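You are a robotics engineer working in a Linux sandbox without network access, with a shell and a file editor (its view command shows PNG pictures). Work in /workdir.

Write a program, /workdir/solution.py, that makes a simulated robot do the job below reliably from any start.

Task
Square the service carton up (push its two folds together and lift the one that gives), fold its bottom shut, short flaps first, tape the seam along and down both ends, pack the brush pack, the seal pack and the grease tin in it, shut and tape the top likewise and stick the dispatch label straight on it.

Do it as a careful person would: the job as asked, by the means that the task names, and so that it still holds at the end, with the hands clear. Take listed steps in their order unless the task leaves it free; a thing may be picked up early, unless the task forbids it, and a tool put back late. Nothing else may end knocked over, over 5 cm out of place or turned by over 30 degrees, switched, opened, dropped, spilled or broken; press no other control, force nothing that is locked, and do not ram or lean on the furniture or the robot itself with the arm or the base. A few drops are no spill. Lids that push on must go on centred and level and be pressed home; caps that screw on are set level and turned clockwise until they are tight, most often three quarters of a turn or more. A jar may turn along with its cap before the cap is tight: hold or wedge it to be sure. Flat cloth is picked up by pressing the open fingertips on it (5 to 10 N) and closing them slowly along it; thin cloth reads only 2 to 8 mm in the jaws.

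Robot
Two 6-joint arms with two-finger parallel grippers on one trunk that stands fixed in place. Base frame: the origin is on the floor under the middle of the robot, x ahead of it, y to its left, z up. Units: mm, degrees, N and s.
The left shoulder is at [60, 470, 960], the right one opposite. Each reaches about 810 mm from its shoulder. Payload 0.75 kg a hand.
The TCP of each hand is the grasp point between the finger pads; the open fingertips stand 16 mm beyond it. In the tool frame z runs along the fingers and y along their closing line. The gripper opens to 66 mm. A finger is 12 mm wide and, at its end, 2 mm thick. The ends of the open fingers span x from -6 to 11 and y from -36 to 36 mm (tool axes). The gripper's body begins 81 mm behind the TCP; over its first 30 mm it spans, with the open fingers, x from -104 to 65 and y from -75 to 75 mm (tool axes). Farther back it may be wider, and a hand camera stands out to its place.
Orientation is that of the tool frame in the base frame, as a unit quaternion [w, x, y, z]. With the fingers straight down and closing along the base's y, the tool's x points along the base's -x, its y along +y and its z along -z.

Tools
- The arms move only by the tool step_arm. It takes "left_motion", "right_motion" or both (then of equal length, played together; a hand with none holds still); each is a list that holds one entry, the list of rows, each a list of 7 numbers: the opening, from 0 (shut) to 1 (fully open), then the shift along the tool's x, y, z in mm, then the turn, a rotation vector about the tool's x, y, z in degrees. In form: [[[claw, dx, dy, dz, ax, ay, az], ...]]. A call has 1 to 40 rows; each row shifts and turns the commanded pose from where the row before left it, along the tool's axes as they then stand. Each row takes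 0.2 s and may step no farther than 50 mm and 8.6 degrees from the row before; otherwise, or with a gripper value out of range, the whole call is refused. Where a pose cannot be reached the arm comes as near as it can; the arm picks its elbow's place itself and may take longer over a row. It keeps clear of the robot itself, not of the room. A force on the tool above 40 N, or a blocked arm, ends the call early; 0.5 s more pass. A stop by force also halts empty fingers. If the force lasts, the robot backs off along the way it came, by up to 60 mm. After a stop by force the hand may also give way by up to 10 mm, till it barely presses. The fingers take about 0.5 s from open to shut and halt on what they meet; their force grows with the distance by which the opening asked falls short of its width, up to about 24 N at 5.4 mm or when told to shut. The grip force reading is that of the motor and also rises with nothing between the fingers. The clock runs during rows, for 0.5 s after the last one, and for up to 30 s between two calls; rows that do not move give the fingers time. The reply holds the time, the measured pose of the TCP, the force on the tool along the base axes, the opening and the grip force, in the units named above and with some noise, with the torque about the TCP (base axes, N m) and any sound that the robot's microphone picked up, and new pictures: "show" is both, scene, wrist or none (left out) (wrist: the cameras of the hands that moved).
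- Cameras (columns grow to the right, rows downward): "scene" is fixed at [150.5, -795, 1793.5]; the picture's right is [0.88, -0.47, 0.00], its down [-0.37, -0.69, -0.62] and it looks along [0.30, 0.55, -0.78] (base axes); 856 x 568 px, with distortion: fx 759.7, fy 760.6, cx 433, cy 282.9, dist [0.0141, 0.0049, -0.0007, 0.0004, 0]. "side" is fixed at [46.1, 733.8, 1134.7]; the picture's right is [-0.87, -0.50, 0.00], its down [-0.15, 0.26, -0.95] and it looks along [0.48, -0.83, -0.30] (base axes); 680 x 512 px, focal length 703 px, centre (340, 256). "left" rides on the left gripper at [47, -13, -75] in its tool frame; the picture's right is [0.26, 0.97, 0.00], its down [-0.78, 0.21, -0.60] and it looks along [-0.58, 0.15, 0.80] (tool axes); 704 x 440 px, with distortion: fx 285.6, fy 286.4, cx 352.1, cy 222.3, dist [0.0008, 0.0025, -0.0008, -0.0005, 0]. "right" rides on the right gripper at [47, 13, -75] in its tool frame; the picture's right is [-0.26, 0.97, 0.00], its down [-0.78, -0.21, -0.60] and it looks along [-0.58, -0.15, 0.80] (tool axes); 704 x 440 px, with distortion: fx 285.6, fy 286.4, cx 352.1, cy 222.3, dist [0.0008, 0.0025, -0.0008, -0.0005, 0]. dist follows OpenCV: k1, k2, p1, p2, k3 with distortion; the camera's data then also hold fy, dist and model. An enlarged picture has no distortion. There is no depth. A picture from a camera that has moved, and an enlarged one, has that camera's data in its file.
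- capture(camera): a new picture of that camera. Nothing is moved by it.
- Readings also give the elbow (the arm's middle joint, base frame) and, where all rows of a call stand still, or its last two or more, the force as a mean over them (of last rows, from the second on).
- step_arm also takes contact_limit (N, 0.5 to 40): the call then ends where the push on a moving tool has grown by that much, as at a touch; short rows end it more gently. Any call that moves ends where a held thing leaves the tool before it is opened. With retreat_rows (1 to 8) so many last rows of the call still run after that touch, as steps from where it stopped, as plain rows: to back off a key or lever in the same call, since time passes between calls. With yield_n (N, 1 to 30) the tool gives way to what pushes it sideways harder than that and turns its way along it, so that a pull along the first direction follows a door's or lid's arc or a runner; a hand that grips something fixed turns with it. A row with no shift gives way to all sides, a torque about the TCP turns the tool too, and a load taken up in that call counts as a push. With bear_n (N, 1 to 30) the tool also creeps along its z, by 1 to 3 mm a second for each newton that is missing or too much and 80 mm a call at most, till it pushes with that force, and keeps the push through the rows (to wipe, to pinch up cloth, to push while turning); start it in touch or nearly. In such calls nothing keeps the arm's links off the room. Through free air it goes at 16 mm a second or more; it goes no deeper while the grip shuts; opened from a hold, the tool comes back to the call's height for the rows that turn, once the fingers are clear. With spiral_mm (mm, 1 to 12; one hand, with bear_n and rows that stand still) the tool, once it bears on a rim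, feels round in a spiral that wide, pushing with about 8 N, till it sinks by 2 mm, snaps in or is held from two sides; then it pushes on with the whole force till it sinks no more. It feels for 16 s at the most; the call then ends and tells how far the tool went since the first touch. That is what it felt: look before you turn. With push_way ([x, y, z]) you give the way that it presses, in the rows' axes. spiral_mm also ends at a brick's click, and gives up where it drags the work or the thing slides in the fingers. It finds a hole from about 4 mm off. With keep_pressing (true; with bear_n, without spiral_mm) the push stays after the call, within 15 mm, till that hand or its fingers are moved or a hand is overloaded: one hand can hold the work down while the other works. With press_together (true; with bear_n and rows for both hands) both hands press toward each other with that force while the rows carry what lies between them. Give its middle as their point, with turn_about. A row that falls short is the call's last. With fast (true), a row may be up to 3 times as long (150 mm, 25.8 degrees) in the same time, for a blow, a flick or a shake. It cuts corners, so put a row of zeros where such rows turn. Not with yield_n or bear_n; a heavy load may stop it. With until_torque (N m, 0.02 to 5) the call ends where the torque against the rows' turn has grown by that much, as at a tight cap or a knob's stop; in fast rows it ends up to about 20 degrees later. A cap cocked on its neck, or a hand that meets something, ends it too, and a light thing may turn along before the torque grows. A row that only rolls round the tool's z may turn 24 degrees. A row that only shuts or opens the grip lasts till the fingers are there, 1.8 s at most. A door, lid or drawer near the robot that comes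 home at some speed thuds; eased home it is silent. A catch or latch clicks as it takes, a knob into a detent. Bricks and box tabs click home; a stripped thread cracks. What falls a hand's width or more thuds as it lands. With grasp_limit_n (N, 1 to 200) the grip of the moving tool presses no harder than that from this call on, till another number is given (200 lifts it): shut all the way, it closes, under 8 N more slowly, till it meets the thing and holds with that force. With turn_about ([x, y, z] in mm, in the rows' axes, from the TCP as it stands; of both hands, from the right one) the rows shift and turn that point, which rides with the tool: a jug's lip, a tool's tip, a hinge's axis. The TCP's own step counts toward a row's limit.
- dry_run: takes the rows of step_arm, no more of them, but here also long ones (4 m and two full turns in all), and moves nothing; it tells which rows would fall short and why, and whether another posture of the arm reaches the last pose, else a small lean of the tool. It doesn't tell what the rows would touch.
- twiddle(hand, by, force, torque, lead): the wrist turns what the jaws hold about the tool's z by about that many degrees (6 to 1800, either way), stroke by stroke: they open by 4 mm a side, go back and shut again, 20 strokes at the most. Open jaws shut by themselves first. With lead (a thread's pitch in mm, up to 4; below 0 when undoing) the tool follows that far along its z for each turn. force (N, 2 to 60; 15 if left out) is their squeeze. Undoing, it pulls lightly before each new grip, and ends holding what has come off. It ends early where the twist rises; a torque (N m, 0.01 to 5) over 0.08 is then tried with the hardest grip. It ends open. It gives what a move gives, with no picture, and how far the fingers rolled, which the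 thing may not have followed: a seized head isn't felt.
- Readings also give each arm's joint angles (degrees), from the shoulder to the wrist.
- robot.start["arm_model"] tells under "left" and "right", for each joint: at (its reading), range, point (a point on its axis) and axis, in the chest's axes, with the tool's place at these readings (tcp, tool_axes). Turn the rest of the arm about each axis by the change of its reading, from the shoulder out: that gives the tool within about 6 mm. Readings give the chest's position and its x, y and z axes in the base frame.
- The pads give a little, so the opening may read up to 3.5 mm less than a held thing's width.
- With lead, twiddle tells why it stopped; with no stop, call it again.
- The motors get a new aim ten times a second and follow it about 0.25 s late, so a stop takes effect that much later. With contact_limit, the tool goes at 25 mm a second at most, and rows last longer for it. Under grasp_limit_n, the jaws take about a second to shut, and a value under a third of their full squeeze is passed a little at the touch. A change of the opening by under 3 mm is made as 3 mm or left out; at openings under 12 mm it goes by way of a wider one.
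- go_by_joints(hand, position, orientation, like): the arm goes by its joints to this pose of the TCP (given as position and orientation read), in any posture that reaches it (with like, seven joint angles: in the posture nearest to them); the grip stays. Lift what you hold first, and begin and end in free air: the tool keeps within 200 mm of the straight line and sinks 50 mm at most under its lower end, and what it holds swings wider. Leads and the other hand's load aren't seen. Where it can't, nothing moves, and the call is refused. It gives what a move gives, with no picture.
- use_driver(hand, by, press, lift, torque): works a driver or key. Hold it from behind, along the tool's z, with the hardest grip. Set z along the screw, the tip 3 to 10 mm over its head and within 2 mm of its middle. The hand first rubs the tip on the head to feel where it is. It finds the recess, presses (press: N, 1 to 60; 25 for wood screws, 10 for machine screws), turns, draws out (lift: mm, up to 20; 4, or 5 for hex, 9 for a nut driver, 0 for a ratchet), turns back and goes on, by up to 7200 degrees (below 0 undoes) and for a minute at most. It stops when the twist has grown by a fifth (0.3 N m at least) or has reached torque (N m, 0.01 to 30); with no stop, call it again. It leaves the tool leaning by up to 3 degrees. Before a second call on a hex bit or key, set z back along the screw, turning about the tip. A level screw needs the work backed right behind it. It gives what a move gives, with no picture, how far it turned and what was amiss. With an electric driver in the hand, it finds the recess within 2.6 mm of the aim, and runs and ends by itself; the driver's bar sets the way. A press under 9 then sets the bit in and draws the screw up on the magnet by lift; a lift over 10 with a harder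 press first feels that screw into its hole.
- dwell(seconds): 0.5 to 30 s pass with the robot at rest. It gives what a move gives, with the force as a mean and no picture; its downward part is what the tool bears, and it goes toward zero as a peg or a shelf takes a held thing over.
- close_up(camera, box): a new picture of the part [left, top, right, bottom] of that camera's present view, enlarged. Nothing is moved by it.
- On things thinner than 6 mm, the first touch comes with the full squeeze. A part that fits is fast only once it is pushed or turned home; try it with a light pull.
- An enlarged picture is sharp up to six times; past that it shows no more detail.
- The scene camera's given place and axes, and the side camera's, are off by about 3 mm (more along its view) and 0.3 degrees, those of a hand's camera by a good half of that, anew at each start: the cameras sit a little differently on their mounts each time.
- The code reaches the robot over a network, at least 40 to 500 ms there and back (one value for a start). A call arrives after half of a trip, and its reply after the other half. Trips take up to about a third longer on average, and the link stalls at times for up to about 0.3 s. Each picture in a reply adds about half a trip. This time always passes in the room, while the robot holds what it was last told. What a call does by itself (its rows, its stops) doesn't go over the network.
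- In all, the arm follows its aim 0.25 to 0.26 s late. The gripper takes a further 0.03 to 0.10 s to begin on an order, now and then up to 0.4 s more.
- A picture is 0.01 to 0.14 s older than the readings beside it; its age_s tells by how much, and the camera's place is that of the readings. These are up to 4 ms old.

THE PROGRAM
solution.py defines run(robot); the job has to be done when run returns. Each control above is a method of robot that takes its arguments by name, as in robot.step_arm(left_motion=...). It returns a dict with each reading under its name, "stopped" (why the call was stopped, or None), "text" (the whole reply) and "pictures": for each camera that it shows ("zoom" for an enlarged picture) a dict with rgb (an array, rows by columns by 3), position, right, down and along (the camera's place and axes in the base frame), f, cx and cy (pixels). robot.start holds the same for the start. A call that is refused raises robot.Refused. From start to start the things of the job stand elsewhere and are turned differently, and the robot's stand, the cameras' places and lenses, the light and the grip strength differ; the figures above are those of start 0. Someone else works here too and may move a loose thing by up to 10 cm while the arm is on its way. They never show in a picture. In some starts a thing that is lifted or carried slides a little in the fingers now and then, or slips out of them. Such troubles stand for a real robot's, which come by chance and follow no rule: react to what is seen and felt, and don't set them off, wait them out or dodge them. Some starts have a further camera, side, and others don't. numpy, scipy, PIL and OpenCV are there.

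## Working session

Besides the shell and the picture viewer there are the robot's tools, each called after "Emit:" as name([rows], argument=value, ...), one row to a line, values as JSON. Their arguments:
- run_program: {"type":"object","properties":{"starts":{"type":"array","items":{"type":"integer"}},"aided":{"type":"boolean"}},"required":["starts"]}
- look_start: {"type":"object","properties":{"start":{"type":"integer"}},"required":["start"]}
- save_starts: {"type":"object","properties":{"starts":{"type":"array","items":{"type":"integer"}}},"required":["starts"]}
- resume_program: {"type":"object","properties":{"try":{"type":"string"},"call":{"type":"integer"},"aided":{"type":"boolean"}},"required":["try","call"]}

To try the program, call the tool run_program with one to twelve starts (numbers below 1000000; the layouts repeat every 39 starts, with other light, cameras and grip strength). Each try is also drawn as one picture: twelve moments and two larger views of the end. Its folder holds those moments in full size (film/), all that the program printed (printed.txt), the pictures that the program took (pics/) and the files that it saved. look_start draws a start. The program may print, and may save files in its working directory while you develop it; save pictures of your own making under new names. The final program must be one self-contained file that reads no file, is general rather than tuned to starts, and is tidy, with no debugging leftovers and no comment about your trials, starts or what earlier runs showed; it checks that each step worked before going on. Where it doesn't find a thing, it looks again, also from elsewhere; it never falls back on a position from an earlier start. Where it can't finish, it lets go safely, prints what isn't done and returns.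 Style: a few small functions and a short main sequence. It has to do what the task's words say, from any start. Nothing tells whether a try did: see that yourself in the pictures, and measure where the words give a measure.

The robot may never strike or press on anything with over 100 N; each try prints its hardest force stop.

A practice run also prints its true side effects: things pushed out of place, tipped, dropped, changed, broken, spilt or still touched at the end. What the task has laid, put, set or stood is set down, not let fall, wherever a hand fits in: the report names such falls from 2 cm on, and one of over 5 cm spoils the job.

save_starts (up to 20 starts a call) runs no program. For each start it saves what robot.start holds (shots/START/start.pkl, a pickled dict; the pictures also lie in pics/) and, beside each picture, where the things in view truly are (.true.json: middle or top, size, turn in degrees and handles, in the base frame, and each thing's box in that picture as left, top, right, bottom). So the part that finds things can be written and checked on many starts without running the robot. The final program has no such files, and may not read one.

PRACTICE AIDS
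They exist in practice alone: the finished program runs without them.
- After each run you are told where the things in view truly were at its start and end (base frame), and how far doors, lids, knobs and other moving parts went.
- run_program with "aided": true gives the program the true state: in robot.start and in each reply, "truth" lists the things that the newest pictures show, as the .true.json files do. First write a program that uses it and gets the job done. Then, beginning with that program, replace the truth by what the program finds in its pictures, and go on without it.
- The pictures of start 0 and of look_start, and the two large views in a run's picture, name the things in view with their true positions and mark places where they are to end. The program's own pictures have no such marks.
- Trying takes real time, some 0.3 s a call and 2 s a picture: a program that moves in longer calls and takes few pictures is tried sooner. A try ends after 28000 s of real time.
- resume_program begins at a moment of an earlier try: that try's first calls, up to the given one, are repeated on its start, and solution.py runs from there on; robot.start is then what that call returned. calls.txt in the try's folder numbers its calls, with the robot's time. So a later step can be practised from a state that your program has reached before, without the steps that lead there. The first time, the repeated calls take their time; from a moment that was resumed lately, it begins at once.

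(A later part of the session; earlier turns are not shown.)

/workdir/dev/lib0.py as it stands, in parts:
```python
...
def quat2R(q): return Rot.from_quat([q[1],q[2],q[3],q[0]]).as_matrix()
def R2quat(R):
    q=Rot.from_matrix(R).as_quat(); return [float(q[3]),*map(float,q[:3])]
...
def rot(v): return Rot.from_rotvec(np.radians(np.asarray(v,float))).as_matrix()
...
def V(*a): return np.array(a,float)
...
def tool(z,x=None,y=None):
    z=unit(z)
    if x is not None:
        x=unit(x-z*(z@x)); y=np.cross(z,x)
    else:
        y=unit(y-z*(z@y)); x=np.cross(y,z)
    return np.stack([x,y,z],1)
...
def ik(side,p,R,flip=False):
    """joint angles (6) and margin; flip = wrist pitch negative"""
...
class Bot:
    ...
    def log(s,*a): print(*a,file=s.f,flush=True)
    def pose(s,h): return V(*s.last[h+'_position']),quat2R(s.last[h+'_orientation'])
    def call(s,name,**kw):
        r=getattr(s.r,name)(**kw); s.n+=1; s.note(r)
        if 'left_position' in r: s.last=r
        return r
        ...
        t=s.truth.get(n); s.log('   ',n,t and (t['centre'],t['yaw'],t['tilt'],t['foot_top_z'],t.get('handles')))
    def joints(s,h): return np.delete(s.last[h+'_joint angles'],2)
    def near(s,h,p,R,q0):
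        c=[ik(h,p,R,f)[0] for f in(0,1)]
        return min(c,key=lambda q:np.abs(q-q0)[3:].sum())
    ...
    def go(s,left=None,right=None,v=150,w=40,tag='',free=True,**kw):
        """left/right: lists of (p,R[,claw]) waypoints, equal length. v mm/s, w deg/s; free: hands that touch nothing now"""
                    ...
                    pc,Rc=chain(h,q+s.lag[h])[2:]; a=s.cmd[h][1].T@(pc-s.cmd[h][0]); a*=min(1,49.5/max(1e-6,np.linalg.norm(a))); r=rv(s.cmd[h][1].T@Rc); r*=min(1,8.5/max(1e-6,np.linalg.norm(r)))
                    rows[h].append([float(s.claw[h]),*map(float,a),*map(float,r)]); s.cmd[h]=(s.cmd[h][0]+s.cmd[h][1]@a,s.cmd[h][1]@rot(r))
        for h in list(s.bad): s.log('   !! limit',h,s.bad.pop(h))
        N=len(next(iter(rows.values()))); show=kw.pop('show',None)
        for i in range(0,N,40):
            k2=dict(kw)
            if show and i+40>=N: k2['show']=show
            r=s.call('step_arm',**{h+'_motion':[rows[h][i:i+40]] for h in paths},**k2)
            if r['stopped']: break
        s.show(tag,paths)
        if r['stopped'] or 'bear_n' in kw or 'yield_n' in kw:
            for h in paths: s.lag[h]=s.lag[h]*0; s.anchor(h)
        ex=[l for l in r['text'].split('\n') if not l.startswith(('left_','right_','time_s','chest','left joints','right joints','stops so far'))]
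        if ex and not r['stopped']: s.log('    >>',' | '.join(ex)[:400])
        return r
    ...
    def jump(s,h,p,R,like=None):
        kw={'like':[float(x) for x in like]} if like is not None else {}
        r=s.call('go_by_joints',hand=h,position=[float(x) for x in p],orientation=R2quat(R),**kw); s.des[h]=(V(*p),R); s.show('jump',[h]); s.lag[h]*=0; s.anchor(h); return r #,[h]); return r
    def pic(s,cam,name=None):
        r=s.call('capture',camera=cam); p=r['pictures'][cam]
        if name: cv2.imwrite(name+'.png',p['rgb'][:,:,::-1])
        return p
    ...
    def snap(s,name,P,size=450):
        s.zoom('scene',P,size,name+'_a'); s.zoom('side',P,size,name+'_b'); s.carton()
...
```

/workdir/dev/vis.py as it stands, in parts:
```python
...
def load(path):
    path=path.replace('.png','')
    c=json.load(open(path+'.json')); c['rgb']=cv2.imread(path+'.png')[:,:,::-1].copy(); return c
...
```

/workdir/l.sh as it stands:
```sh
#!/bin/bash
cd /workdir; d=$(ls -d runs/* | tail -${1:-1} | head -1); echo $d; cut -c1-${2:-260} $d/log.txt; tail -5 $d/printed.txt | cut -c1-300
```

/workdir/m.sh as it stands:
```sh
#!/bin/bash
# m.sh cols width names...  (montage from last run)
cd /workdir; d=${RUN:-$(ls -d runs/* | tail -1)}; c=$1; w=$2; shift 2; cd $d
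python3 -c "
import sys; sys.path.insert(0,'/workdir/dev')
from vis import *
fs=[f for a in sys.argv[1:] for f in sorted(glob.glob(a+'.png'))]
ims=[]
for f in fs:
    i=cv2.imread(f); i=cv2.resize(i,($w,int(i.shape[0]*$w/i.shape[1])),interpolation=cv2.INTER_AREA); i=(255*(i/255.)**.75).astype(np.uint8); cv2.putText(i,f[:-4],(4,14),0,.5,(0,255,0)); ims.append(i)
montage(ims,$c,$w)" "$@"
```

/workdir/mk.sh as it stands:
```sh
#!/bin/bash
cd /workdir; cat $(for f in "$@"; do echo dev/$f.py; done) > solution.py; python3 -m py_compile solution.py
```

```bash
cd /workdir; ./l.sh 1 230 | sed 's/p\[[^]]*\]//g; s/ r[0-9.]* / /g; s/w0.0//g'; ./m.sh 2 600 's_*'
```

```text
runs/015_start1
   !! limit left [  35.4   32.3   80.6   35.9   58.9 -177.5]
#1  t6 L  e[-0.9 15.6 -2.9] F[ 9.6 -5.7 -1.7]  R  e[-3.9 11.1  3.1] F[0.1 1.1 2.3] 
    >> left hand out of reach, approached as far as the arm can: row 28 (row 28: joint 6 at its end (1 is at the shoulder); short by 7.0 mm and 5.0 degrees)
   !! limit left [ 35.7  41.1  84.5  41.9  48.3 175.1]
#2  t8 L  e[ 1.9 -0.3  5.6] F[1.7 0.  2.7]  R  e[ 3.  -0.4  0.4] F[-4.6 -0.4  3.5] 
#3  t10 L  e[ 0.6 -0.2 19. ] F[ 3.  -2.3 -1.9]  STOP stopped in row 4 (left hand): the force on the tool changed by as much as was asked; the commanded pose now li
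#4  t12 R  e[ 2.2  1.1 10.2] F[0.9 1.7 1.3]  STOP stopped in row 6 (right hand): the force on the tool changed by as much as was asked; the commanded pose now l
745.9812709128732 738.1812709128733
case 8 1
#5  t14 L  e[ 1.5 -1.2  0.8] F[-4.4  3.   2.5]  R  e[-0.2  0.2  0.2] F[-4.1 -1.5 -1.9] 
   !! limit left [ 39.6  48.8  79.5  44.   43.  178.9]
#6  t16 L  e[ 1.9 13.  -1.4] F[-5.8  5.9  3.1]  R  e[ -1.6 -21.    0.1] F[ -7.5 -15.4  18.8] 
    >> left hand out of reach, approached as far as the arm can: row 7 (row 7: joint 6 at its end (1 is at the shoulder); short by 6.0 mm and 1.0 degrees)
     [435.0, -66.0, 742.0] 0 [2.0, 2.0, 178.0]
   !! limit left [ 39.8  49.   79.2  43.8  43.  179.2]
#7  t18 L  e[ 6.6 18.  -1.4] F[-5.3 12.1  5.8]  R  e[ -5.8 -18.4  -6.3] F[-2.6 -9.8 -5.2] 
     [438.0, -63.0, 745.0] 2 [2.0, 2.0, 178.0]
   !! limit left [ 39.6  48.8  79.5  44.   43.  178.9]
#8  t19 L  e[ 6.7 16.2 -1.4] F[ 5.7 -0.6  0.4]  R  e[ -4.8 -14.4   0.1] F[-5.4 -6.2 19.9] 
   !! limit left [ 37.4  47.3  82.9  45.2  42.9 175.3]
#9  t21 L  e[ 0.8  9.4 -3.7] F[ 5.3 -7.2 -3.2]  R  e[-2.9 -8.2 -0. ] F[ 5.4  3.1 -3.8] 
case 33 1
#10  t22 L  e[1.4 2.8 2.4] F[-7.5  5.5  3.1]  R  e[-1.3 -2.3 -1.1] F[ 0.5 -1.4  5.6] 
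   !! limit left [ 39.6  48.8  79.5  44.   43.  178.9]
#11  t25 L  e[ 1.8 15.8  1.9] F[-6.9  4.9  5. ]  R  e[  1.7 -17.   -1.2] F[ -7.6 -12.5  13.8] 
    >> left hand out of reach, approached as far as the arm can: row 7 (row 7: joint 6 at its end (1 is at the shoulder); short by 5.0 mm and 1.0 degrees)
     [438.0, -64.0, 742.0] 0 [2.0, 2.0, 178.0]
   !! limit left [ 39.8  49.   79.2  43.8  43.  179.2]
#12  t27 L  e[ 3.9 18.7  1.9] F[-6.7 11.5  7.2]  R  e[  0.9 -16.   -3.2] F[ 4.2 -7.2 -6. ] 
     [439.0, -63.0, 746.0] 2 [2.0, 2.0, 178.0]
   !! limit left [ 39.6  48.8  79.5  44.   43.  178.9]
#13  t28 L  e[ 3.7 16.8  2. ] F[ 4.7 -2.6  0.7]  R  e[ -0.4 -12.   -1.3] F[-7.  -3.3 10.1] 
   !! limit left [ 37.4  47.3  82.9  45.2  42.9 175.3]
#14  t30 L  e[ 1.  15.7 -3.5] F[ 7.2 -6.2 -4.2]  R  e[-2.4 -9.  -1.1] F[ 4.8  2.2 -4.2] 
case 33 3
#15  t31 L  e[ 1.4 -0.8  3.8] F[-7.9  5.8  2.7]  R  e[ 2.3 -0.9 -0.8] F[-1.7 -0.8 -4.4] 
   !! limit left [ 39.6  48.8  79.5  44.   43.  178.9]
#16  t33 L  e[ 3.  13.4  3.6] F[-4.8  5.   4. ]  R  e[  0.7 -13.5  -1.3] F[-5.5 -4.3  5.3] 
    >> left hand out of reach, approached as far as the arm can: row 7 (row 7: joint 6 at its end (1 is at the shoulder); short by 5.0 mm and 1.0 degrees)
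     [439.0, -64.0, 742.0] 0 [2.0, 2.0, 178.0]
   !! limit left [ 39.8  49.   79.2  43.8  43.  179.2]
#17  t35 L  e[ 4.  14.2  4. ] F[-5.1  6.2  5. ]  R  e[ -0.6 -13.3  -2.5] F[ 0.4 -3.9 -5.6] 
     [440.0, -60.0, 747.0] 3 [2.0, 2.0, 178.0]
   !! limit left [ 39.6  48.8  79.5  44.   43.  178.9]
#18  t36 L  e[ 3.4 12.2  3.9] F[ 4.2 -4.6 -0.4]  R  e[  0.7 -12.   -0.6] F[-4.7 -0.3  3.3] 
   !! limit left [ 37.4  47.3  82.9  45.2  42.9 175.3]
#19  t38 L  e[3.  9.8 3.9] F[ 6.6 -7.  -2.4]  R  e[ -1.9 -10.8  -0.3] F[ 5.3  0.4 -5.1] 
case 33 5
#20  t40 L  e[3.  2.5 3.6] F[-6.7  8.5  6.8]  R  e[ 2.2 -0.   0.2] F[-1.6 -1.6 -3.8] 
   !! limit left [ 39.6  48.8  79.5  44.   43.  178.9]
#21  t42 L  e[ 4.2 15.4  3.3] F[-6.3  7.7  8.9]  R  e[ -0.4 -10.4  -0.6] F[-4.8 -1.5  3.1] 
    >> left hand out of reach, approached as far as the arm can: row 7 (row 7: joint 6 at its end (1 is at the shoulder); short by 5.0 mm and 1.0 degrees)
     [441.0, -58.0, 742.0] 0 [2.0, 2.0, 178.0]
   !! limit left [ 39.8  49.   79.2  43.8  43.  179.2]
#22  t44 L  e[ 4.5 15.5  3.4] F[-5.8  8.   7.3]  R  e[  0.6 -10.2   0.1] F[ 2.7  1.1 -4.9] 
     [441.0, -60.0, 742.0] 0 [2.0, 2.0, 178.0]
   !! limit left [ 39.6  48.8  79.5  44.   43.  178.9]
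#23  t45 L  e[ 4.1 13.3  5.2] F[ 2.2 -0.2  8.9]  R  e[ 2.1 -9.7  4.5] F[-10.   -2.1  19.6] 
   !! limit left [ 37.4  47.3  82.9  45.2  42.9 175.3]
#24  t47 L  e[1.6 9.5 3.7] F[ 7.6 -6.4  1. ]  R  e[ -1.7 -10.3   0. ] F[ 4.9  1.1 -6.7] 
case 33 7
#25  t48 L  e[5.3 3.2 3.1] F[-7.8  9.2 11.6]  R  e[ 0.6  0.5 -0.4] F[-1.4  0.3 -5. ] 
   !! limit left [ 39.6  48.8  79.5  44.   43.  178.9]
#26  t50 L  e[ 9.  18.4  3.2] F[-5.3  9.1 11.2]  R  e[-0.  -9.7 -0.7] F[-4.4 -2.3  3.5] 
    >> left hand out of reach, approached as far as the arm can: row 7 (row 7: joint 6 at its end (1 is at the shoulder); short by 5.0 mm and 1.0 degrees)
     [445.0, -57.0, 742.0] 0 [2.0, 2.0, 178.0]
   !! limit left [ 39.8  49.   79.2  43.8  43.  179.2]
#27  t52 L  e[ 9.1 17.8  3. ] F[-5.2  9.  12.8]  R  e[ 0.5 -8.4 -0.5] F[ 0.9 -0.1 -5.3] 
     [445.0, -60.0, 742.0] 0 [2.0, 2.0, 178.0]
   !! limit left [ 39.6  48.8  79.5  44.   43.  178.9]
#28  t53 L  e[ 8.3 15.7  2.9] F[ 4.8 -1.8  8.1]  R  e[ 2.6 -9.5  3.4] F[-8.7 -3.1 15.2] 
   !! limit left [ 37.4  47.3  82.9  45.2  42.9 175.3]
#29  t55 L  e[ 3.6 10.   3.6] F[ 7.7 -7.9  2.8]  R  e[-1.4 -9.4 -0.5] F[ 5.1  0.1 -7. ] 
case 33 9
#30  t56 L  e[5.7 5.8 3.3] F[-7.  11.3 15.7]  R  e[ 0.3  0.3 -0.2] F[ 5.3 -1.4 -4.4] 
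   !! limit left [ 39.6  48.8  79.5  44.   43.  178.9]
#31  t58 L  e[ 9.2 14.7  2.8] F[-0.7  6.  15.3]  R  e[  0.7 -10.4  -0.9] F[-7.8 -9.3  6.1] 
    >> left hand out of reach, approached as far as the arm can: row 8 (row 8: joint 6 at its end (1 is at the shoulder); short by 5.0 mm and 1.0 degrees)
     [446.0, -61.0, 742.0] 0 [2.0, 2.0, 178.0]
   !! limit left [ 39.8  49.   79.2  43.8  43.  179.2]
#32  t60 L  e[ 9.9 16.9  2.8] F[-1.6 11.  18.2]  R  e[  3.3 -13.5  -2.3] F[  1.  -11.   -6.3] 
     [447.0, -61.0, 747.0] 3 [2.1, 2.0, 178.0]
   !! limit left [ 39.6  48.8  79.5  44.   43.  178.9]
#33  t62 L  e[ 9.4 14.6  2.9] F[ 6.6 -2.3  8.3]  R  e[ 1.  -9.8 -0.8] F[-4.6 -4.8  3.6] 
   !! limit left [ 37.4  47.3  82.9  45.2  42.9 175.3]
#34  t64 L  e[1.9 6.5 3.3] F[ 6.3 -8.6  4.8]  R  e[-1.6 -4.8  0.4] F[ 5.4  2.1 -6.4] 
   c[446.0, -37.0, 742.0] y-101.0 t0 FBF=0 LBF=0 RBF=-0 FTF=0 LTF=0 RTF=-0 BW=178 LW=2 RW=2
```

```bash
cd /workdir; cat > dev/lay.py <<'E'
import json,glob,numpy as np
def layout(s):
    T={}
    for f in glob.glob(f'/workdir/shots/{s}/pics/*.true.json'):
        d=json.load(open(f)); d=d['things'] if isinstance(d,dict) and 'things' in d else d
        for t in d: T[t['name'].replace('service carton ','').replace('service ','')]=t
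    return T
if __name__=='__main__':
    for s in range(39):
        T=layout(s); f=lambda k:(f"{T[k]['centre'][0]:4.0f},{T[k]['centre'][1]:4.0f},{T[k]['yaw']:4.0f}" if k in T else ' '*14)
        print(s,'|'.join(f(k) for k in ['carton','label feeder','red tape gun','brush pack','seal pack','grease tin']))
E
python3 dev/lay.py; python3 -c "
import sys; sys.path.insert(0,'dev')
from lay import *
T=layout(1); print(T['carton']); print(T['left wall']); print(T['back bottom flap']);print(T['right wall']['foot_top_z'],T['back wall']['foot_top_z'])"
```

```text
0  490, -75, -90| 566, 150, -90|              | 547, 288, 131| 437, 189,-103| 390,  94, -34
1  435, -66,-100| 551, 217, -91|              | 335, 120,  16| 433, 399,-142| 553, 334,  23
2  354,-275, -97|              | 447,-612, -12| 306, 189,  71| 288,  50, 180| 302, -99,-169
3  480,-162, -79| 569,  93, -70|              | 378,  35, -43| 435, 185,  82| 547, 266,  74
4  490,-175, -90| 566,  50, -90|              | 395,  10,  -6| 395,  95,   7| 386, 198,  -5
5  455,-137, -63| 546,  99, -81|              | 425, 149,-113| 520, 226, 100| 500, 329,  67
6  426,-293,-101|              |              | 390, 146,  69| 292,-101, 168| 292,  79,-111
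7  460,-196, -98| 478,  80, -81|              | 350,  64,-108| 416, 264, 115| 592, 222, 180
8               | 581, -28, -84|              | 385, -53, -69| 403,  71,-115| 517, 129, 125
9  437,-236, -63| 571, -25, -91|              | 292, -99, -89| 436,  50,-124| 416, 160, 142
10  484,-246, -96| 495,  45, -60|              | 341, -29,   4| 326,  68,  -7| 335, 145,  80
11  490,-125, -90| 566, 100, -90|              | 395,  60,  -6| 361, 140,  71| 362, 260,  18
12               |              |              | 336,  43,  26| 483, 193,  78| 386, 166,-111
13  412,-256, -75| 598, -20,-111|              | 445, -44,  57| 606, 123,-166| 468,  61, 131
14               |              |              | 550, 151,  87| 434, 122,-134| 400, -35, -47
15  495,-100,-103| 589, 155, -83|              | 362, 147, -49| 409, 282,  -6| 364, 364,-124
16  490,-175, -90| 566,  50, -90|              | 433,   1, -93| 498, 192, -44| 408, 209, 148
17  440,-125, -90| 516, 100, -90|              | 303,  32, -78| 403, 181,  15| 303, 224, -46
18  444,-225, -98| 538,  60, -98|              | 327, -26,  61| 353, 134, 116| 516, 195,-123
19  409,-250, -69| 462,  -6, -84|              | 409, 125,  74| 322,  97, 176| 482, 248, -86
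20  484,-120,-110| 622,  96,-102|              | 410, 250, -95| 442, 102, 127| 489, 282, -77
21  401,-198, -94| 518,  88,-110|              | 335,  25,  84| 298, 150,  -2| 403, 251, 136
22  433,-195,-102|              |              | 377,  53,-129| 319, 177, 153| 470, 257, 161
23  436,-185, -99| 472,  23, -98|              | 357, 152,  13| 336, 295,  58| 555, 202, 141
24  341, -97,-102| 442, 138,-108|              | 293, 130,-103| 423, 265,   0| 454, 364, -72
25  440,-175, -90| 516,  50, -90|              | 419, 259,-136| 394,  10,  10| 521, 164, 105
26  432,-187, -95|              |              | 596, 182, 134| 463, 134, -48| 430,  17, -18
27  460,-240, -61|              |              | 408, -65, -16| 373,  60, 151| 398, 201,  18
28  461,-168, -60| 590,  66, -87|              | 469,  47,-105| 556, 233,-166| 426, 234,-128
29  460,-236, -80| 572, -17, -98|              | 356,   1,  23| 320, 146,-124| 462, 184, -98
30               | 608,  95, -94|              | 454,  67, 150| 477, 187,   5| 456, 291, 162
31  438,-176, -82| 444,  99, -82|              | 317,  49,   1| 314, 159,-126| 422, 261, -79
32  496,-150, -97| 533, 132, -87|              | 404,  49, -12| 395, 209, -70| 547, 284, 129
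33  440,-225, -90| 516,   0, -90|              | 419, 194,-172| 297, 142, -98| 467, 108,  23
34  513,-198,-124| 544,  95,-101|              | 405,  55,  36| 370, 175, -69| 494, 222, -80
35  417,-114, -88| 516, 100, -90|              | 497, 232,-100| 366, 116, -73| 346, 231, 120
36  380,-224, -65| 486,  94, -99|              | 374, -37,  -7| 332,  88, 139| 341, 264,-160
37  402,-241,-102| 476,  53, -78|              | 336, -70, -12| 316,  51,  14| 402, 195, -55
38  440,-125, -90| 516, 100, -90|              | 425, 316, -18| 294, 198,   2| 410, 221,-177
{'name': 'service carton', 'centre': [435.0, -66.0, 742.0], 'size': [220.0, 101.0, 4.0], 'yaw': -100.0, 'tilt': 0, 'foot_top_z': [740.0, 743.0], 'box': [100, -2, 108, 67]}
{'name': 'service carton left wall', 'centre': [441.0, -32.0, 748.0], 'moves': 'turns', 'axis': [-0.99, 0.17, 0.0], 'pivot': [429.0, -105.0, 749.0], 'now': 2.0, 'shut_open': [90.0, 0.0], 'box': [-6, -3, 105, 64]}
{'name': 'service carton back bottom flap', 'centre': [322.0, -199.0, 751.0], 'handles': [[287.0, -229.0, 751.0]], 'moves': 'turns', 'axis': [-0.17, -0.99, 0.0], 'pivot': [360.0, -205.0, 751.0], 'now': 0.0, 'shut_open': [90.0, 0.0]}Traceback (most recent call last):
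  File "<string>", line 4, in <module>
    T=layout(1); print(T['carton']); print(T['left wall']); print(T['back bottom flap']);print(T['right wall']['foot_top_z'],T['back wall']['foot_top_z'])
                                                                                               ~~~~~~~~~~~~~~~^^^^^^^^^^^^^^
KeyError: 'foot_top_z'
```

```bash
cd /workdir; python3 -c "
import sys; sys.path.insert(0,'dev')
from lay import *
for s in (0,4):
  T=layout(s)
  for k in sorted(T):
    if 'pivot' in T[k]: t=T[k]; print(k,t['centre'],t['pivot'],t['axis'],t.get('handles'))
  print({k:v for k,v in T['carton'].items() if k!='box'}); break
print([k for k in T if 'pivot' not in T[k]]); print({k:v for k,v in T['inside top'].items() if k!='box'} if 'inside top' in T else '')
"
```

```text
back bottom flap [401.0, -225.0, 751.0] [439.0, -225.0, 751.0] [0.0, -1.0, 0.0] [[371.0, -261.0, 751.0]]
back wall [490.0, -225.0, 751.0] [490.0, -335.0, 749.0] [-1.0, 0.0, 0.0] None
front bottom flap [401.0, -75.0, 742.0] [439.0, -75.0, 742.0] [0.0, 1.0, 0.0] [[371.0, -39.0, 742.0]]
front top flap [579.0, -75.0, 742.0] [541.0, -75.0, 742.0] [0.0, -1.0, 0.0] [[609.0, -75.0, 742.0]]
left bottom flap [405.0, -40.0, 748.0] [443.0, -40.0, 748.0] [0.0, -1.0, 0.03] [[375.0, -64.0, 749.0]]
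left top flap [575.0, -40.0, 748.0] [537.0, -40.0, 748.0] [0.0, 1.0, -0.03] [[605.0, -40.0, 748.0]]
left wall [490.0, -40.0, 748.0] [490.0, -115.0, 749.0] [-1.0, 0.0, 0.0] None
right bottom flap [405.0, -260.0, 744.0] [443.0, -260.0, 744.0] [0.0, 1.0, -0.03] [[375.0, -236.0, 744.0]]
right wall [490.0, -260.0, 744.0] [490.0, -185.0, 743.0] [-1.0, 0.0, 0.0] None
{'name': 'service carton', 'centre': [490.0, -75.0, 742.0], 'size': [220.0, 101.0, 4.0], 'yaw': -90.0, 'tilt': 0, 'foot_top_z': [740.0, 743.0]}
['carton', 'brush pack', 'inside', 'seal pack', 'grease tin', 'dispatch label', 'label feeder']
```

```bash
cd /workdir; cat > dev/e3.py <<'E'
def tip(p,R,y=0): return (p-R@V(2,y,16),R)
def run(robot):
    b=Bot(robot); c=b.truth['carton']; u=rot([0,0,c['yaw']])@X; n=np.cross(Z,u); o=V(*c['centre'][:2],0)-110*u-25*n
    def RL(t): return rot(Z*YW)@tool(rot(n*-t)@-Z,x=n)
    def RR(t): return tool(rot(n*t)@-Z,x=-n)
    def L(s,z,t): return (*tip(o+s*u+z*Z,RL(t)),0)
    def Rr(s,z,t): return (*tip(o+s*u+z*Z,RR(t)),0)
    def st():
        T=b.truth; b.log('    ',T['carton']['centre'],T['carton']['tilt'],[T[k]['now'] for k in T if 'wall' in k]); return max(b.truth[k]['now']%176 for k in b.truth if k in('left wall','right wall'))
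    M=o+185*u+780*Z; TL=33
    YW=15
    if abs(ik('left',*L(30,740,TL)[:2])[0][5])>170: YW=-15
    b.jump('left',*L(-20,900,TL)[:2]); b.go(left=L(-20,880,TL),right=Rr(395,860,33))
    b.go(left=L(-20,756,TL),right=Rr(395,756,33),v=100)
    b.go(left=L(-20,728,TL),v=25,contact_limit=10)
    b.go(right=Rr(395,728,33),v=25,contact_limit=10)
    zl=b.pose('left')[0][2]-L(0,0,TL)[0][2]; zr=b.pose('right')[0][2]-Rr(0,0,33)[0][2]
    b.log(zl,zr)
    for t,z in [(33,8),(8,1),(33,5)]:
        b.log('case',t,z)
        b.go(left=L(-20,zl-1,TL),right=Rr(395,zr+z,t),v=40)
        b.go(left=L(12,zl-1,TL),right=Rr(358,zr+z,t),v=25,free=False); st()
        b.go(left=L(14,zl-1,TL),right=Rr(356,zr+z+20,t),v=25,free=False); st()
        for d in (20,26,32,38):
            r=b.go(left=L(d,zl-1,TL),right=Rr(370-d,zr+z+22,t),v=15,free=False)
            if st()>2.5 or r['stopped']: break
        if st()>2.5: break
        b.go(left=L(12,zl-1,TL),right=Rr(352,zr+z,t),v=25,free=False)
        b.go(left=L(-20,zl-1,TL),right=Rr(395,zr+z,t),v=40,free=False)
    b.snap('s',M,480)
E
./mk.sh lib0 e3; cat > l.sh <<'E'
#!/bin/bash
# l.sh [n] [cols]  (P=1 keeps positions)
cd /workdir; d=$(ls -d runs/* | tail -${1:-1} | head -1); echo $d
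if [ -z "$P" ]; then sed 's/ p\[[^]]*\]//g; s/ w0.0//g; s/stopped in row/row/; s/the force on the tool//; s/  */ /g' $d/log.txt; else sed 's/  */ /g' $d/log.txt; fi | cut -c1-${2:-150}; tail -5 $d/printed.txt | cut -c1-300
E
```

```text
(no output)
```

Emit:
run_program(starts=[1], aided=true)

```text
start 1: the program ran to its end; ended at 50 s after 34 calls; force stops 0; side effects: sk carton left is still touched; picture: runs/016_start1/film.png
truly, at the start (base frame, mm): service carton middle [435.0, -66.0, 742.0], turned -100.0 degrees; brush pack middle [335.0, 120.0, 755.0], turned 16.0 degrees; service carton inside top [391.0, -59.0, 818.0], turned -100.0 degrees; seal pack middle [433.0, 399.0, 753.0], turned -142.0 degrees; grease tin middle [553.0, 334.0, 757.0], turned 23.0 degrees; dispatch label middle [525.0, 218.0, 815.0], turned -91.0 degrees; label feeder middle [551.0, 217.0, 777.0], turned -91.0 degrees; service carton front bottom flap middle [348.0, -51.0, 742.0], turned to 0.0 degrees (shut 90.0, open 0.0); service carton back bottom flap middle [322.0, -199.0, 751.0], turned to 0.0 degrees (shut 90.0, open 0.0); service carton left bottom flap middle [358.0, -17.0, 748.0], turned to 0.0 degrees (shut 90.0, open 0.0); service carton back wall middle [410.0, -214.0, 751.0], turned to 178.0 degrees (shut 90.0, open 0.0); service carton left wall middle [441.0, -32.0, 748.0], turned to 2.0 degrees (shut 90.0, open 0.0); service carton right bottom flap middle [320.0, -234.0, 744.0], turned to -0.0 degrees (shut 90.0, open 0.0); service carton right wall middle [404.0, -249.0, 744.0], turned to 2.0 degrees (shut 90.0, open 0.0); service carton front top flap middle [523.0, -81.0, 742.0], turned to 0.0 degrees (shut 90.0, open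 0.0); service carton left top flap middle [525.0, -46.0, 748.0], turned to 0.0 degrees (shut 90.0, open 0.0)
truly, at the end (base frame, mm): service carton middle [450.0, -17.0, 742.0], turned -102.0 degrees; brush pack middle [332.0, 132.0, 755.0], turned 20.0 degrees; service carton inside top [406.0, -7.0, 818.0], turned -102.0 degrees; seal pack middle [433.0, 399.0, 753.0], turned -142.0 degrees; grease tin middle [553.0, 334.0, 757.0], turned 23.0 degrees; dispatch label middle [525.0, 218.0, 815.0], turned -91.0 degrees; service carton left wall middle [457.0, 18.0, 748.0], turned to 2.0 degrees (shut 90.0, open 0.0); service carton left bottom flap middle [374.0, 35.0, 748.0], turned to 0.0 degrees (shut 90.0, open 0.0); service carton front bottom flap middle [363.0, 2.0, 742.0], turned to 0.1 degrees (shut 90.0, open 0.0); service carton left top flap middle [540.0, 0.0, 748.0], turned to 0.0 degrees (shut 90.0, open 0.0); service carton front top flap middle [537.0, -36.0, 742.0], turned to 0.0 degrees (shut 90.0, open 0.0); service carton right wall middle [411.0, -198.0, 744.0], turned to 2.0 degrees (shut 90.0, open 0.0); service carton right bottom flap middle [328.0, -180.0, 744.0], turned to -0.0 degrees (shut 90.0, open 0.0); service carton right top flap middle [494.0, -216.0, 744.0], turned to -0.0 degrees (shut 90.0, open 0.0); label feeder middle [551.0, 217.0, 777.0], turned -91.0 degrees; service carton back wall middle [418.0, -163.0, 751.0], turned to 178.0 degrees (shut 90.0, open 0.0)
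truly, parts that move: service carton front bottom flap turns from 90 (shut) to 0 (open) degrees: 0 at the start, 0 to 0.1 on the way, 0.1 at the end; service carton back bottom flap turns from 90 (shut) to 0 (open) degrees: 0 at the start, 0 to 0 on the way, 0 at the end; service carton left bottom flap turns from 90 (shut) to 0 (open) degrees: 0 at the start, 0 to 0 on the way, 0 at the end; service carton back wall turns from 90 (shut) to 0 (open) degrees: 178 at the start, 178 to 178 on the way, 178 at the end; service carton left wall turns from 90 (shut) to 0 (open) degrees: 2 at the start, 2 to 2 on the way, 2 at the end; service carton right bottom flap turns from 90 (shut) to 0 (open) degrees: -0 at the start, -0 to -0 on the way, -0 at the end; service carton right wall turns from 90 (shut) to 0 (open) degrees: 2 at the start, 2 to 2 on the way, 2 at the end; service carton front top flap turns from 90 (shut) to 0 (open) degrees: 0 at the start, 0 to 0 on the way, 0 at the end
```

```bash
cd /workdir; ./l.sh; ./m.sh 2 600 's_*'
```

```text
runs/016_start1
#1 jump t3 L e[ 0.4 2.3 -3.5] r1.0 F[0.3 0.8 2.7] w66.1
#2 t6 L e[-2.6 -1.2 -9.5] r0.8 F[ 1.7 -1.5 2.9] R e[-1.6 4.3 -1.9] r1.0 F[1.8 0.5 2.3]
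 !! limit left [ 38.5 41.6 92.2 48.7 31.7 -175.6]
#3 t8 L e[-1. 1.6 -0.2] r0.5 F[-4.1 2.7 3.8] R e[ 2.3 -2. 1.1] r0.7 F[-2.5 0. 3.6]
 !! limit left [ 38.5 45.4 91.5 52.8 29.8 179.7]
#4 t9 L e[ 3.7 -1.4 16.5] r0.8 F[-5.8 5.6 4.1]
 >> left hand out of reach, approached as far as the arm can: row 4 (row 4: joint 6 at its end (1 is at the shoulder); short by 6.0 mm and 1.0 degrees
#5 t11 R e[ 1.3 1.2 10. ] r0.3 F[-3.2 -0.9 4.6] STOP row 6 (right hand): changed by as much as was asked; the commanded pose now l
744.3812709128732 737.9812709128732
case 33 8
 !! limit left [ 38.5 43.3 91.9 50.5 30.8 -177.7]
#6 t12 L e[0.4 1.8 0.8] r1.1 F[ 7.1 -4.5 -5.6] R e[-1.8 0.4 -1.8] r0.8 F[ 5.2 0.8 -6.5]
 !! limit left [ 39.8 44. 90.2 49.3 30.7 -175.2]
#7 t14 L e[-1.1 1.7 4.9] r0.5 F[-6.6 6.7 4.3] R e[ 0.8 -2.2 -2.3] r0.5 F[-5.2 -3.3 3.3]
 [439.0, -57.0, 742.0] 0 [2.0, 2.0, 178.0]
#8 t16 L e[-0.3 0.7 5. ] r0.5 F[-6.2 6.2 3.6] R e[-0.3 0.8 -1.9] r0.5 F[ 4.6 0.3 -4.4]
 [440.0, -56.0, 742.0] 0 [2.0, 2.0, 178.0]
#9 t17 L e[-1.5 1. 5.1] r0.5 F[-5.4 6.2 4.4] R e[ 0.3 -0.4 -2.1] r0.5 F[-0.1 -0.2 -5. ]
 [440.0, -57.0, 742.0] 0 [2.0, 2.0, 178.0]
#10 t18 L e[-1.8 1.4 5.2] r0.5 F[-6.1 7.5 4. ] R e[ 2.7 -0.5 -1.5] r0.5 F[-6.4 -0.9 2.4]
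 [440.0, -58.0, 742.0] 0 [2.0, 2.0, 178.0]
#11 t19 L e[-0.9 2. 5.2] r0.7 F[-6.2 7.6 3.9] R e[ 1.1 -0.9 -1.9] r0.5 F[-3.7 -2.3 3.2]
 [440.0, -59.0, 742.0] 0 [2.0, 2.0, 178.0]
#12 t20 L e[-0.2 1.3 5.3] r0.7 F[-5.9 7.4 4.2] R e[ 1.2 -0.7 -2.4] r0.5 F[-4.4 -2.5 3.6]
 [440.0, -62.0, 742.0] 0 [2.0, 2.0, 178.0]
 [440.0, -62.0, 742.0] 0 [2.0, 2.0, 178.0]
#13 t22 L e[-1.3 -0.1 5.1] r0.5 F[ 6.4 -7.2 -1.2] R e[-0. -1.1 -1.4] r0.3 F[2. 1.1 2.3]
 !! limit left [ 38.5 43.3 91.9 50.5 30.8 -177.7]
#14 t24 L e[-1.7 -1.7 5.3] r0.4 F[ 6.1 -7.2 -2.5] R e[-1.1 0.7 -1.1] r0.8 F[ 4.4 1.4 -6.2]
case 8 1
 !! limit left [ 38.5 43.3 91.9 50.5 30.8 -177.7]
#15 t25 L e[-2.2 -0.9 5.2] r0.5 F[ 5.6 -5.1 -3.1] R e[-0.2 -5.6 3. ] r19.9 F[-1.2 -0.8 -4.4]
 >> left hand out of reach, approached as far as the arm can: row 1 (row 1: joint 6 at its end (1 is at the shoulder); short by 11.0 mm and 0.0 degree
 !! limit left [ 39.8 44. 90.2 49.3 30.7 -175.2]
#16 t27 L e[ 2.3 -4.8 22.1] r1.1 F[-5.9 5.7 2.4] R e[ 0.1 -9.3 14.4] r19.5 F[-0.3 -0.8 -4.5]
 [444.0, -30.0, 742.0] 0 [2.0, 2.0, 178.0]
#17 t28 L e[ 2.7 -4.2 21.3] r1.1 F[-5.9 6.4 3.5] R e[ 9.1 -14.6 26.7] r20.5 F[ 4.6 1.9 -5.9]
 [444.0, -30.0, 742.0] 0 [2.0, 2.0, 178.0]
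#18 t30 L e[ 2.2 -4.2 21.2] r1.1 F[-6.5 6.1 3.8] R e[ 5. -17.9 24.5] r20.0 F[ 2.1 0.7 -4.4]
 [444.0, -30.0, 742.0] 0 [2.0, 2.0, 178.0]
#19 t31 L e[ 1.6 -4.1 20.9] r1.3 F[-6.6 6. 2.7] R e[ 2.8 -16.6 25.4] r19.5 F[-4.5 -1.9 1.2]
 [444.0, -30.0, 742.0] 0 [2.0, 2.0, 178.0]
#20 t32 L e[ 1.9 -3.9 21.4] r1.0 F[-7.2 6. 2.2] R e[ 1.2 -17.1 26.5] r19.3 F[-3.1 -1.5 0.1]
 [444.0, -30.0, 742.0] 0 [2.0, 2.0, 178.0]
#21 t33 L e[ 0.9 -3.5 21.3] r1.1 F[-6.8 7. 2.4] R e[ 2. -17.8 28.1] r19.3 F[-4.2 -0.9 -0.3]
 [444.0, -30.0, 742.0] 0 [2.0, 2.0, 178.0]
 [444.0, -30.0, 742.0] 0 [2.0, 2.0, 178.0]
#22 t35 L e[ 1.7 -2.4 14.5] r0.6 F[ 8.6 -6.9 -5.2] R e[ 6. -8.5 24.7] r19.9 F[1.8 1.8 2.7]
 !! limit left [ 38.5 43.3 91.9 50.5 30.8 -177.7]
#23 t36 L e[ 0.4 -2.8 16.3] r0.7 F[ 7.9 -5.8 -4.2] R e[12.5 -8.1 19.1] r20.8 F[1.5 0.6 1.5]
case 33 5
 !! limit left [ 38.5 43.3 91.9 50.5 30.8 -177.7]
#24 t38 L e[ 1.7 -1.2 5.1] r0.5 F[-7.2 5.1 5.5] R e[-4.2 0.7 -5. ] r1.4 F[ 2. -0.1 6.5]
 !! limit left [ 39.8 44. 90.2 49.3 30.7 -175.2]
#25 t40 L e[ 2.7 -1.2 5.7] r0.4 F[-6.5 6.5 4.1] R e[-1.1 -7.1 -5.1] r1.9 F[ -8.3 -13.4 17. ]
 [445.0, -36.0, 742.0] 0 [2.0, 2.0, 178.0]
#26 t42 L e[ 2.9 -1.2 5.8] r0.5 F[-5.8 6.4 2.7] R e[-6.6 1.4 -8.2] r1.6 F[ 4.5 1.2 -6.4]
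 [445.0, -36.0, 742.0] 0 [2.0, 2.0, 178.0]
#27 t43 L e[ 2.2 -2.3 5.9] r0.5 F[-6.6 6.5 3.5] R e[-3.3 1.2 -6. ] r1.5 F[ 0.8 -0.4 -3.5]
 [445.0, -38.0, 742.0] 0 [2.0, 2.0, 178.0]
#28 t44 L e[ 2.1 -1.4 5.8] r0.5 F[-6. 6.9 4.3] R e[-3.5 0.8 -5.5] r1.5 F[-4.7 -1.3 3.6]
 [445.0, -39.0, 742.0] 0 [2.0, 2.0, 178.0]
#29 t45 L e[ 2.6 -1.3 6.1] r0.4 F[-6.7 7. 2.9] R e[-3.8 0.5 -7.4] r1.6 F[-5.5 -1.7 3.3]
 [445.0, -41.0, 742.0] 0 [2.0, 2.0, 178.0]
#30 t46 L e[ 2.4 -1.8 6. ] r0.4 F[-6.7 7.6 3.5] R e[-5.1 0.8 -6.8] r1.6 F[-3.7 -2.1 4. ]
 [445.0, -42.0, 742.0] 0 [2.0, 2.0, 178.0]
 [445.0, -42.0, 742.0] 0 [2.0, 2.0, 178.0]
#31 t48 L e[ 1.2 -4.1 6. ] r0.7 F[ 5.8 -6.9 -1.9] R e[-6. 2.4 -4.9] r1.4 F[-0.7 3.3 8.5]
 !! limit left [ 38.5 43.3 91.9 50.5 30.8 -177.7]
#32 t50 L e[ 1.9 -5.5 5.7] r0.4 F[ 5.2 -5.7 -3.4] R e[-6.5 3.1 -4.8] r1.8 F[ 4.6 3. -3.8]
 c[450.0, -17.0, 742.0] y-102.0 t0 FBF=0 LBF=0 RBF=-0 FTF=0 LTF=0 RTF=-0 BW=178 LW=2 RW=2
```

```bash
cd /workdir; cat > dev/mock.py <<'E'
"""ideal offline robot: python3 dev/mock.py START -> runs solution.py, prints limit warnings"""
import sys,os,pickle,json,glob,importlib.util,numpy as np
sys.path.insert(0,'/workdir/dev')
from scipy.spatial.transform import Rotation as Rot
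class Mock:
    class Refused(Exception): pass
    def __init__(s,n,m):
        s.m=m; s.start=pickle.load(open(f'/workdir/shots/{n}/start.pkl','rb')); T={}
        for f in glob.glob(f'/workdir/shots/{n}/pics/*.true.json'):
            d=json.load(open(f)); d=d['things'] if isinstance(d,dict) and 'things' in d else d
            for t in d: T[t['name']]=t
        if n==1: T['red tape gun']={'name':'red tape gun','centre':[550,-436,769],'yaw':-9,'tilt':0,'foot_top_z':[740,798]}
        s.start['truth']=list(T.values()); s.r={k:v for k,v in s.start.items() if k!='pictures'}; s.r['text']=''
    def put(s,h,p,R):
        q=s.m.Bot.near(None,h,p,R,np.delete(s.r[h+'_joint angles'],2))
        s.r[h+'_position']=list(p); s.r[h+'_orientation']=s.m.R2quat(R); s.r[h+'_joint angles']=list(np.insert(q,2,0))
    def step_arm(s,**k):
        for h in('left','right'):
            for row in k.get(h+'_motion',[[]])[0]:
                p=np.array(s.r[h+'_position']); R=s.m.quat2R(s.r[h+'_orientation']); s.put(h,p+R@row[1:4],R@s.m.rot(row[4:])); s.r[h+'_width']=66*row[0]
        s.r['time_s']+=.5+.2*max(len(k.get(h+'_motion',[[]])[0]) for h in('left','right')); return dict(s.r)
    def go_by_joints(s,hand,position,orientation,like=None):
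        if like: s.r[hand+'_joint angles']=list(like)
        s.put(hand,np.array(position),s.m.quat2R(orientation)); return dict(s.r)
    def dwell(s,**k): return dict(s.r)
    def capture(s,camera,**k): p=s.start['pictures'][camera]; return {'pictures':{camera:p,'zoom':p},'truth':s.r['truth']}
    close_up=capture
if __name__=='__main__':
    os.makedirs('/tmp/mock',exist_ok=True); os.chdir('/tmp/mock'); open('log.txt','w')
    sp=importlib.util.spec_from_file_location('sol','/workdir/solution.py'); m=importlib.util.module_from_spec(sp); sp.loader.exec_module(m)
    m.run(Mock(int(sys.argv[1]),m)); L=open('log.txt').read().split('\n')
    bad=[l+'  @'+next((x for x in L[i:] if x.startswith('#')),'')[:30] for i,l in enumerate(L) if '!!' in l]; print('\n'.join(bad[:12]) or 'no limits')
E
python3 - <<'E'
s=open('dev/lib0.py').read()
s=s.replace("            if r['stopped']: break\n        s.show","            if not r['stopped'] and 'out of reach' in r['text']: r['stopped']=[l for l in r['text'].split('\\n') if 'out of reach' in l][0]\n            if r['stopped']: break\n        s.show")
open('dev/lib0.py','w').write(s)
s=open('dev/e3.py').read()
s=s.replace("rot(Z*YW)@tool(rot(n*-t)@-Z,x=n)","tool(rot(n*-t)@-Z,x=-n)")
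a=s.index("    YW=15"); e=s.index("    b.go(left=L(-20,756,TL)")
s=s[:a]+"""    b.go(left=L(-20,860,15)); b.go(left=L(-20,756,15),v=100); b.go(left=L(-20,728,15),v=25,contact_limit=10)
    z=b.pose('left')[0][2]-L(0,0,15)[0][2]; b.go(left=L(30,z,15),v=40,free=False); b.go(left=L(15,770,TL),v=40,free=False)
    c=b.truth['carton']; u=rot([0,0,c['yaw']])@X; n=np.cross(Z,u); o=V(*c['centre'][:2],0)-110*u-25*n; st()
    b.go(right=Rr(395,860,33))
"""+s[e:]
open('dev/e3.py','w').write(s)
E
./mk.sh lib0 e3; python3 dev/mock.py 1
```

```text
no limits
```

Emit:
run_program(starts=[1], aided=true)

```text
start 1: the program ran to its end; ended at 25 s after 15 calls; force stops 1, the hardest at 40 N; side effects: sk carton right is still touched; sk carton back is still touched; sk carton is still touched; picture: runs/017_start1/film.png
truly, at the start (base frame, mm): service carton middle [435.0, -66.0, 742.0], turned -100.0 degrees; brush pack middle [335.0, 120.0, 755.0], turned 16.0 degrees; service carton inside top [391.0, -59.0, 818.0], turned -100.0 degrees; seal pack middle [433.0, 399.0, 753.0], turned -142.0 degrees; grease tin middle [553.0, 334.0, 757.0], turned 23.0 degrees; dispatch label middle [525.0, 218.0, 815.0], turned -91.0 degrees; label feeder middle [551.0, 217.0, 777.0], turned -91.0 degrees; service carton front bottom flap middle [348.0, -51.0, 742.0], turned to 0.0 degrees (shut 90.0, open 0.0); service carton back bottom flap middle [322.0, -199.0, 751.0], turned to 0.0 degrees (shut 90.0, open 0.0); service carton left bottom flap middle [358.0, -17.0, 748.0], turned to 0.0 degrees (shut 90.0, open 0.0); service carton back wall middle [410.0, -214.0, 751.0], turned to 178.0 degrees (shut 90.0, open 0.0); service carton left wall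 middle [441.0, -32.0, 748.0], turned to 2.0 degrees (shut 90.0, open 0.0); service carton right bottom flap middle [320.0, -234.0, 744.0], turned to -0.0 degrees (shut 90.0, open 0.0); service carton right wall middle [404.0, -249.0, 744.0], turned to 2.0 degrees (shut 90.0, open 0.0); service carton front top flap middle [523.0, -81.0, 742.0], turned to 0.0 degrees (shut 90.0, open 0.0); service carton left top flap middle [525.0, -46.0, 748.0], turned to 0.0 degrees (shut 90.0, open 0.0)
truly, at the end (base frame, mm): service carton middle [438.0, -99.0, 745.0], turned -99.0 degrees; brush pack middle [335.0, 120.0, 755.0], turned 16.0 degrees; service carton inside top [395.0, -92.0, 823.0], turned -99.0 degrees; seal pack middle [433.0, 399.0, 753.0], turned -142.0 degrees; grease tin middle [553.0, 334.0, 757.0], turned 23.0 degrees; dispatch label middle [525.0, 218.0, 815.0], turned -91.0 degrees; service carton left wall middle [444.0, -64.0, 757.0], turned to 6.5 degrees (shut 90.0, open 0.0); service carton right wall middle [408.0, -282.0, 755.0], turned to 6.5 degrees (shut 90.0, open 0.0); service carton left bottom flap middle [360.0, -50.0, 759.0], turned to 0.0 degrees (shut 90.0, open 0.0); service carton right bottom flap middle [324.0, -268.0, 756.0], turned to -0.0 degrees (shut 90.0, open 0.0); service carton back wall middle [414.0, -246.0, 767.0], turned to 173.5 degrees (shut 90.0, open 0.0); service carton left top flap middle [528.0, -78.0, 756.0], turned to 0.0 degrees (shut 90.0, open 0.0); service carton right top flap middle [491.0, -296.0, 753.0], turned to 0.0 degrees (shut 90.0, open 0.0); service carton front bottom flap middle [350.0, -85.0, 747.0], turned to 0.0 degrees (shut 90.0, open 0.0); service carton back bottom flap middle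 [326.0, -232.0, 769.0], turned to 0.0 degrees (shut 90.0, open 0.0); service carton back top flap middle [501.0, -261.0, 765.0], turned to 0.0 degrees (shut 90.0, open 0.0)
truly, parts that move: service carton front bottom flap turns from 90 (shut) to 0 (open) degrees: 0 at the start, 0 to 0 on the way, 0 at the end; service carton back bottom flap turns from 90 (shut) to 0 (open) degrees: 0 at the start, 0 to 0 on the way, 0 at the end; service carton left bottom flap turns from 90 (shut) to 0 (open) degrees: 0 at the start, 0 to 0 on the way, 0 at the end; service carton back wall turns from 90 (shut) to 0 (open) degrees: 178 at the start, 170.6 to 178 on the way, 173.5 at the end; service carton left wall turns from 90 (shut) to 0 (open) degrees: 2 at the start, 2 to 9.4 on the way, 6.5 at the end; service carton right bottom flap turns from 90 (shut) to 0 (open) degrees: -0 at the start, -0 to -0 on the way, -0 at the end; service carton right wall turns from 90 (shut) to 0 (open) degrees: 2 at the start, 2 to 9.4 on the way, 6.5 at the end; service carton front top flap turns from 90 (shut) to 0 (open) degrees: 0 at the start, 0 to 0 on the way, 0 at the end
```

```bash
cd /workdir; ./l.sh; ./m.sh 2 600 's_*'
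```

```text
runs/017_start1
#1 t3 L e[-0.7 -0.6 -2.1] r0.4 F[-6.5 6.7 0.5]
#2 t4 L e[ 0.1 1.2 -0.7] r0.4 F[ 2.8 -2.4 2.4]
#3 t6 L e[-0.4 1. 11.8] r0.4 F[ 3.7 -3.2 3.8] STOP row 6 (left hand): changed by as much as was asked; the commanded pose now li
#4 t8 L e[ 2. 3.5 -0.1] r0.5 F[-7.6 13. 5.5]
#5 t10 L e[-1.7 2.6 -7.4] r0.7 F[ 8.8 -6.8 -3.8]
 [433.0, -98.0, 742.0] 0 [2.0, 178.0, 2.0]
#6 t13 R e[-2.3 4.1 -1.3] r1.0 F[ 1.1 -0.1 2.7]
#7 t15 L e[ 1.4 -1. 5.7] r0.6 F[ 1.5 -0.5 2.6] R e[ 1.9 -2.1 0.3] r0.4 F[-5.2 0.5 2.5]
#8 t17 L e[ 2.1 -2.4 13. ] r0.6 F[-1.3 0.6 1.3] STOP row 7 (left hand): changed by as much as was asked; the commanded pose now li
#9 t18 R e[0.6 1.3 9.9] r0.1 F[-2.1 -0.5 4.1] STOP row 6 (right hand): changed by as much as was asked; the commanded pose now l
740.9812709128732 737.8812709128732
case 33 8
#10 t20 L e[ 1.4 -1.1 1. ] r0.6 F[ 9.6 -8.1 -1.9] R e[-1.7 1.2 -1.4] r0.7 F[ 4.4 0.2 -6.1]
#11 t22 L e[ 8. 12.1 0.9] r1.1 F[-11.2 25. 11.5] R e[ -0. -11.6 -3.3] r1.3 F[ -9.5 -18.9 9.5]
 [436.0, -99.0, 744.0] 1 [2.0, 2.0, 178.0]
#12 t23 L e[ 9.1 13.7 0.9] r1.2 F[-13.5 26.5 11.1] R e[ -0.2 -12.3 -3.8] r1.5 F[ 3. -16.8 -5.1]
 [436.0, -99.0, 743.0] 1 [9.4, 9.4, 170.6]
#13 t25 L e[11.7 19. 0.8] r1.2 F[ 4.1 -1.9 0.7] R e[ -0.1 -19.6 -5.3] r1.6 F[ 2.1 -1.9 -0.3] STOP row 3 (left hand): passed its limit at 40 N (the rea
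 [438.0, -99.0, 745.0] 1 [6.6, 6.6, 173.4]
 [438.0, -99.0, 745.0] 1 [6.6, 6.6, 173.4]
 c[438.0, -99.0, 745.0] y-99.0 t1 BBF=0 FBF=0 LBF=0 RBF=-0 BTF=0 LTF=0 RTF=0 BW=174 LW=6 RW=6
```

```bash
cd /workdir
python3 - <<'E'
s=open('dev/e3.py').read()
a=s.index("    for t,z in [(33,8)")
s=s[:a]+"""    t,z=33,8
    b.go(left=L(-20,zl-1,TL),right=Rr(395,zr+z,t),v=40)
    b.go(left=L(12,zl-1,TL),right=Rr(358,zr+z,t),v=25,free=False); st()
    b.go(left=L(14,zl-1,TL),right=Rr(356,zr+z+20,t),v=25,free=False); st()
    for th,d,t in [(20,7,30),(30,5,25),(45,4,20),(60,4,12),(75,4,5)]:
        a=np.radians(th); ph=np.arctan2(150*np.sin(a),220+150*np.cos(a))
        b.go(left=L(d,zl-1,TL+th*.1),right=Rr(220+150*np.cos(a)-d*np.cos(ph)+3*np.sin(a),zr+2+150*np.sin(a)-d*np.sin(ph),t),v=40,free=False,tag=str(th)); st()
        if th in(30,75): b.snap(f's{th}',M,480)
    b.go(right=Rr(330,910,5),v=40,free=False); st()
    b.call('dwell',seconds=5); st(); b.call('dwell',seconds=20); st()
    b.snap('t',M,480)
"""
open('dev/e3.py','w').write(s)
E
./mk.sh lib0 e3; python3 dev/mock.py 1
```

```text
no limits
```

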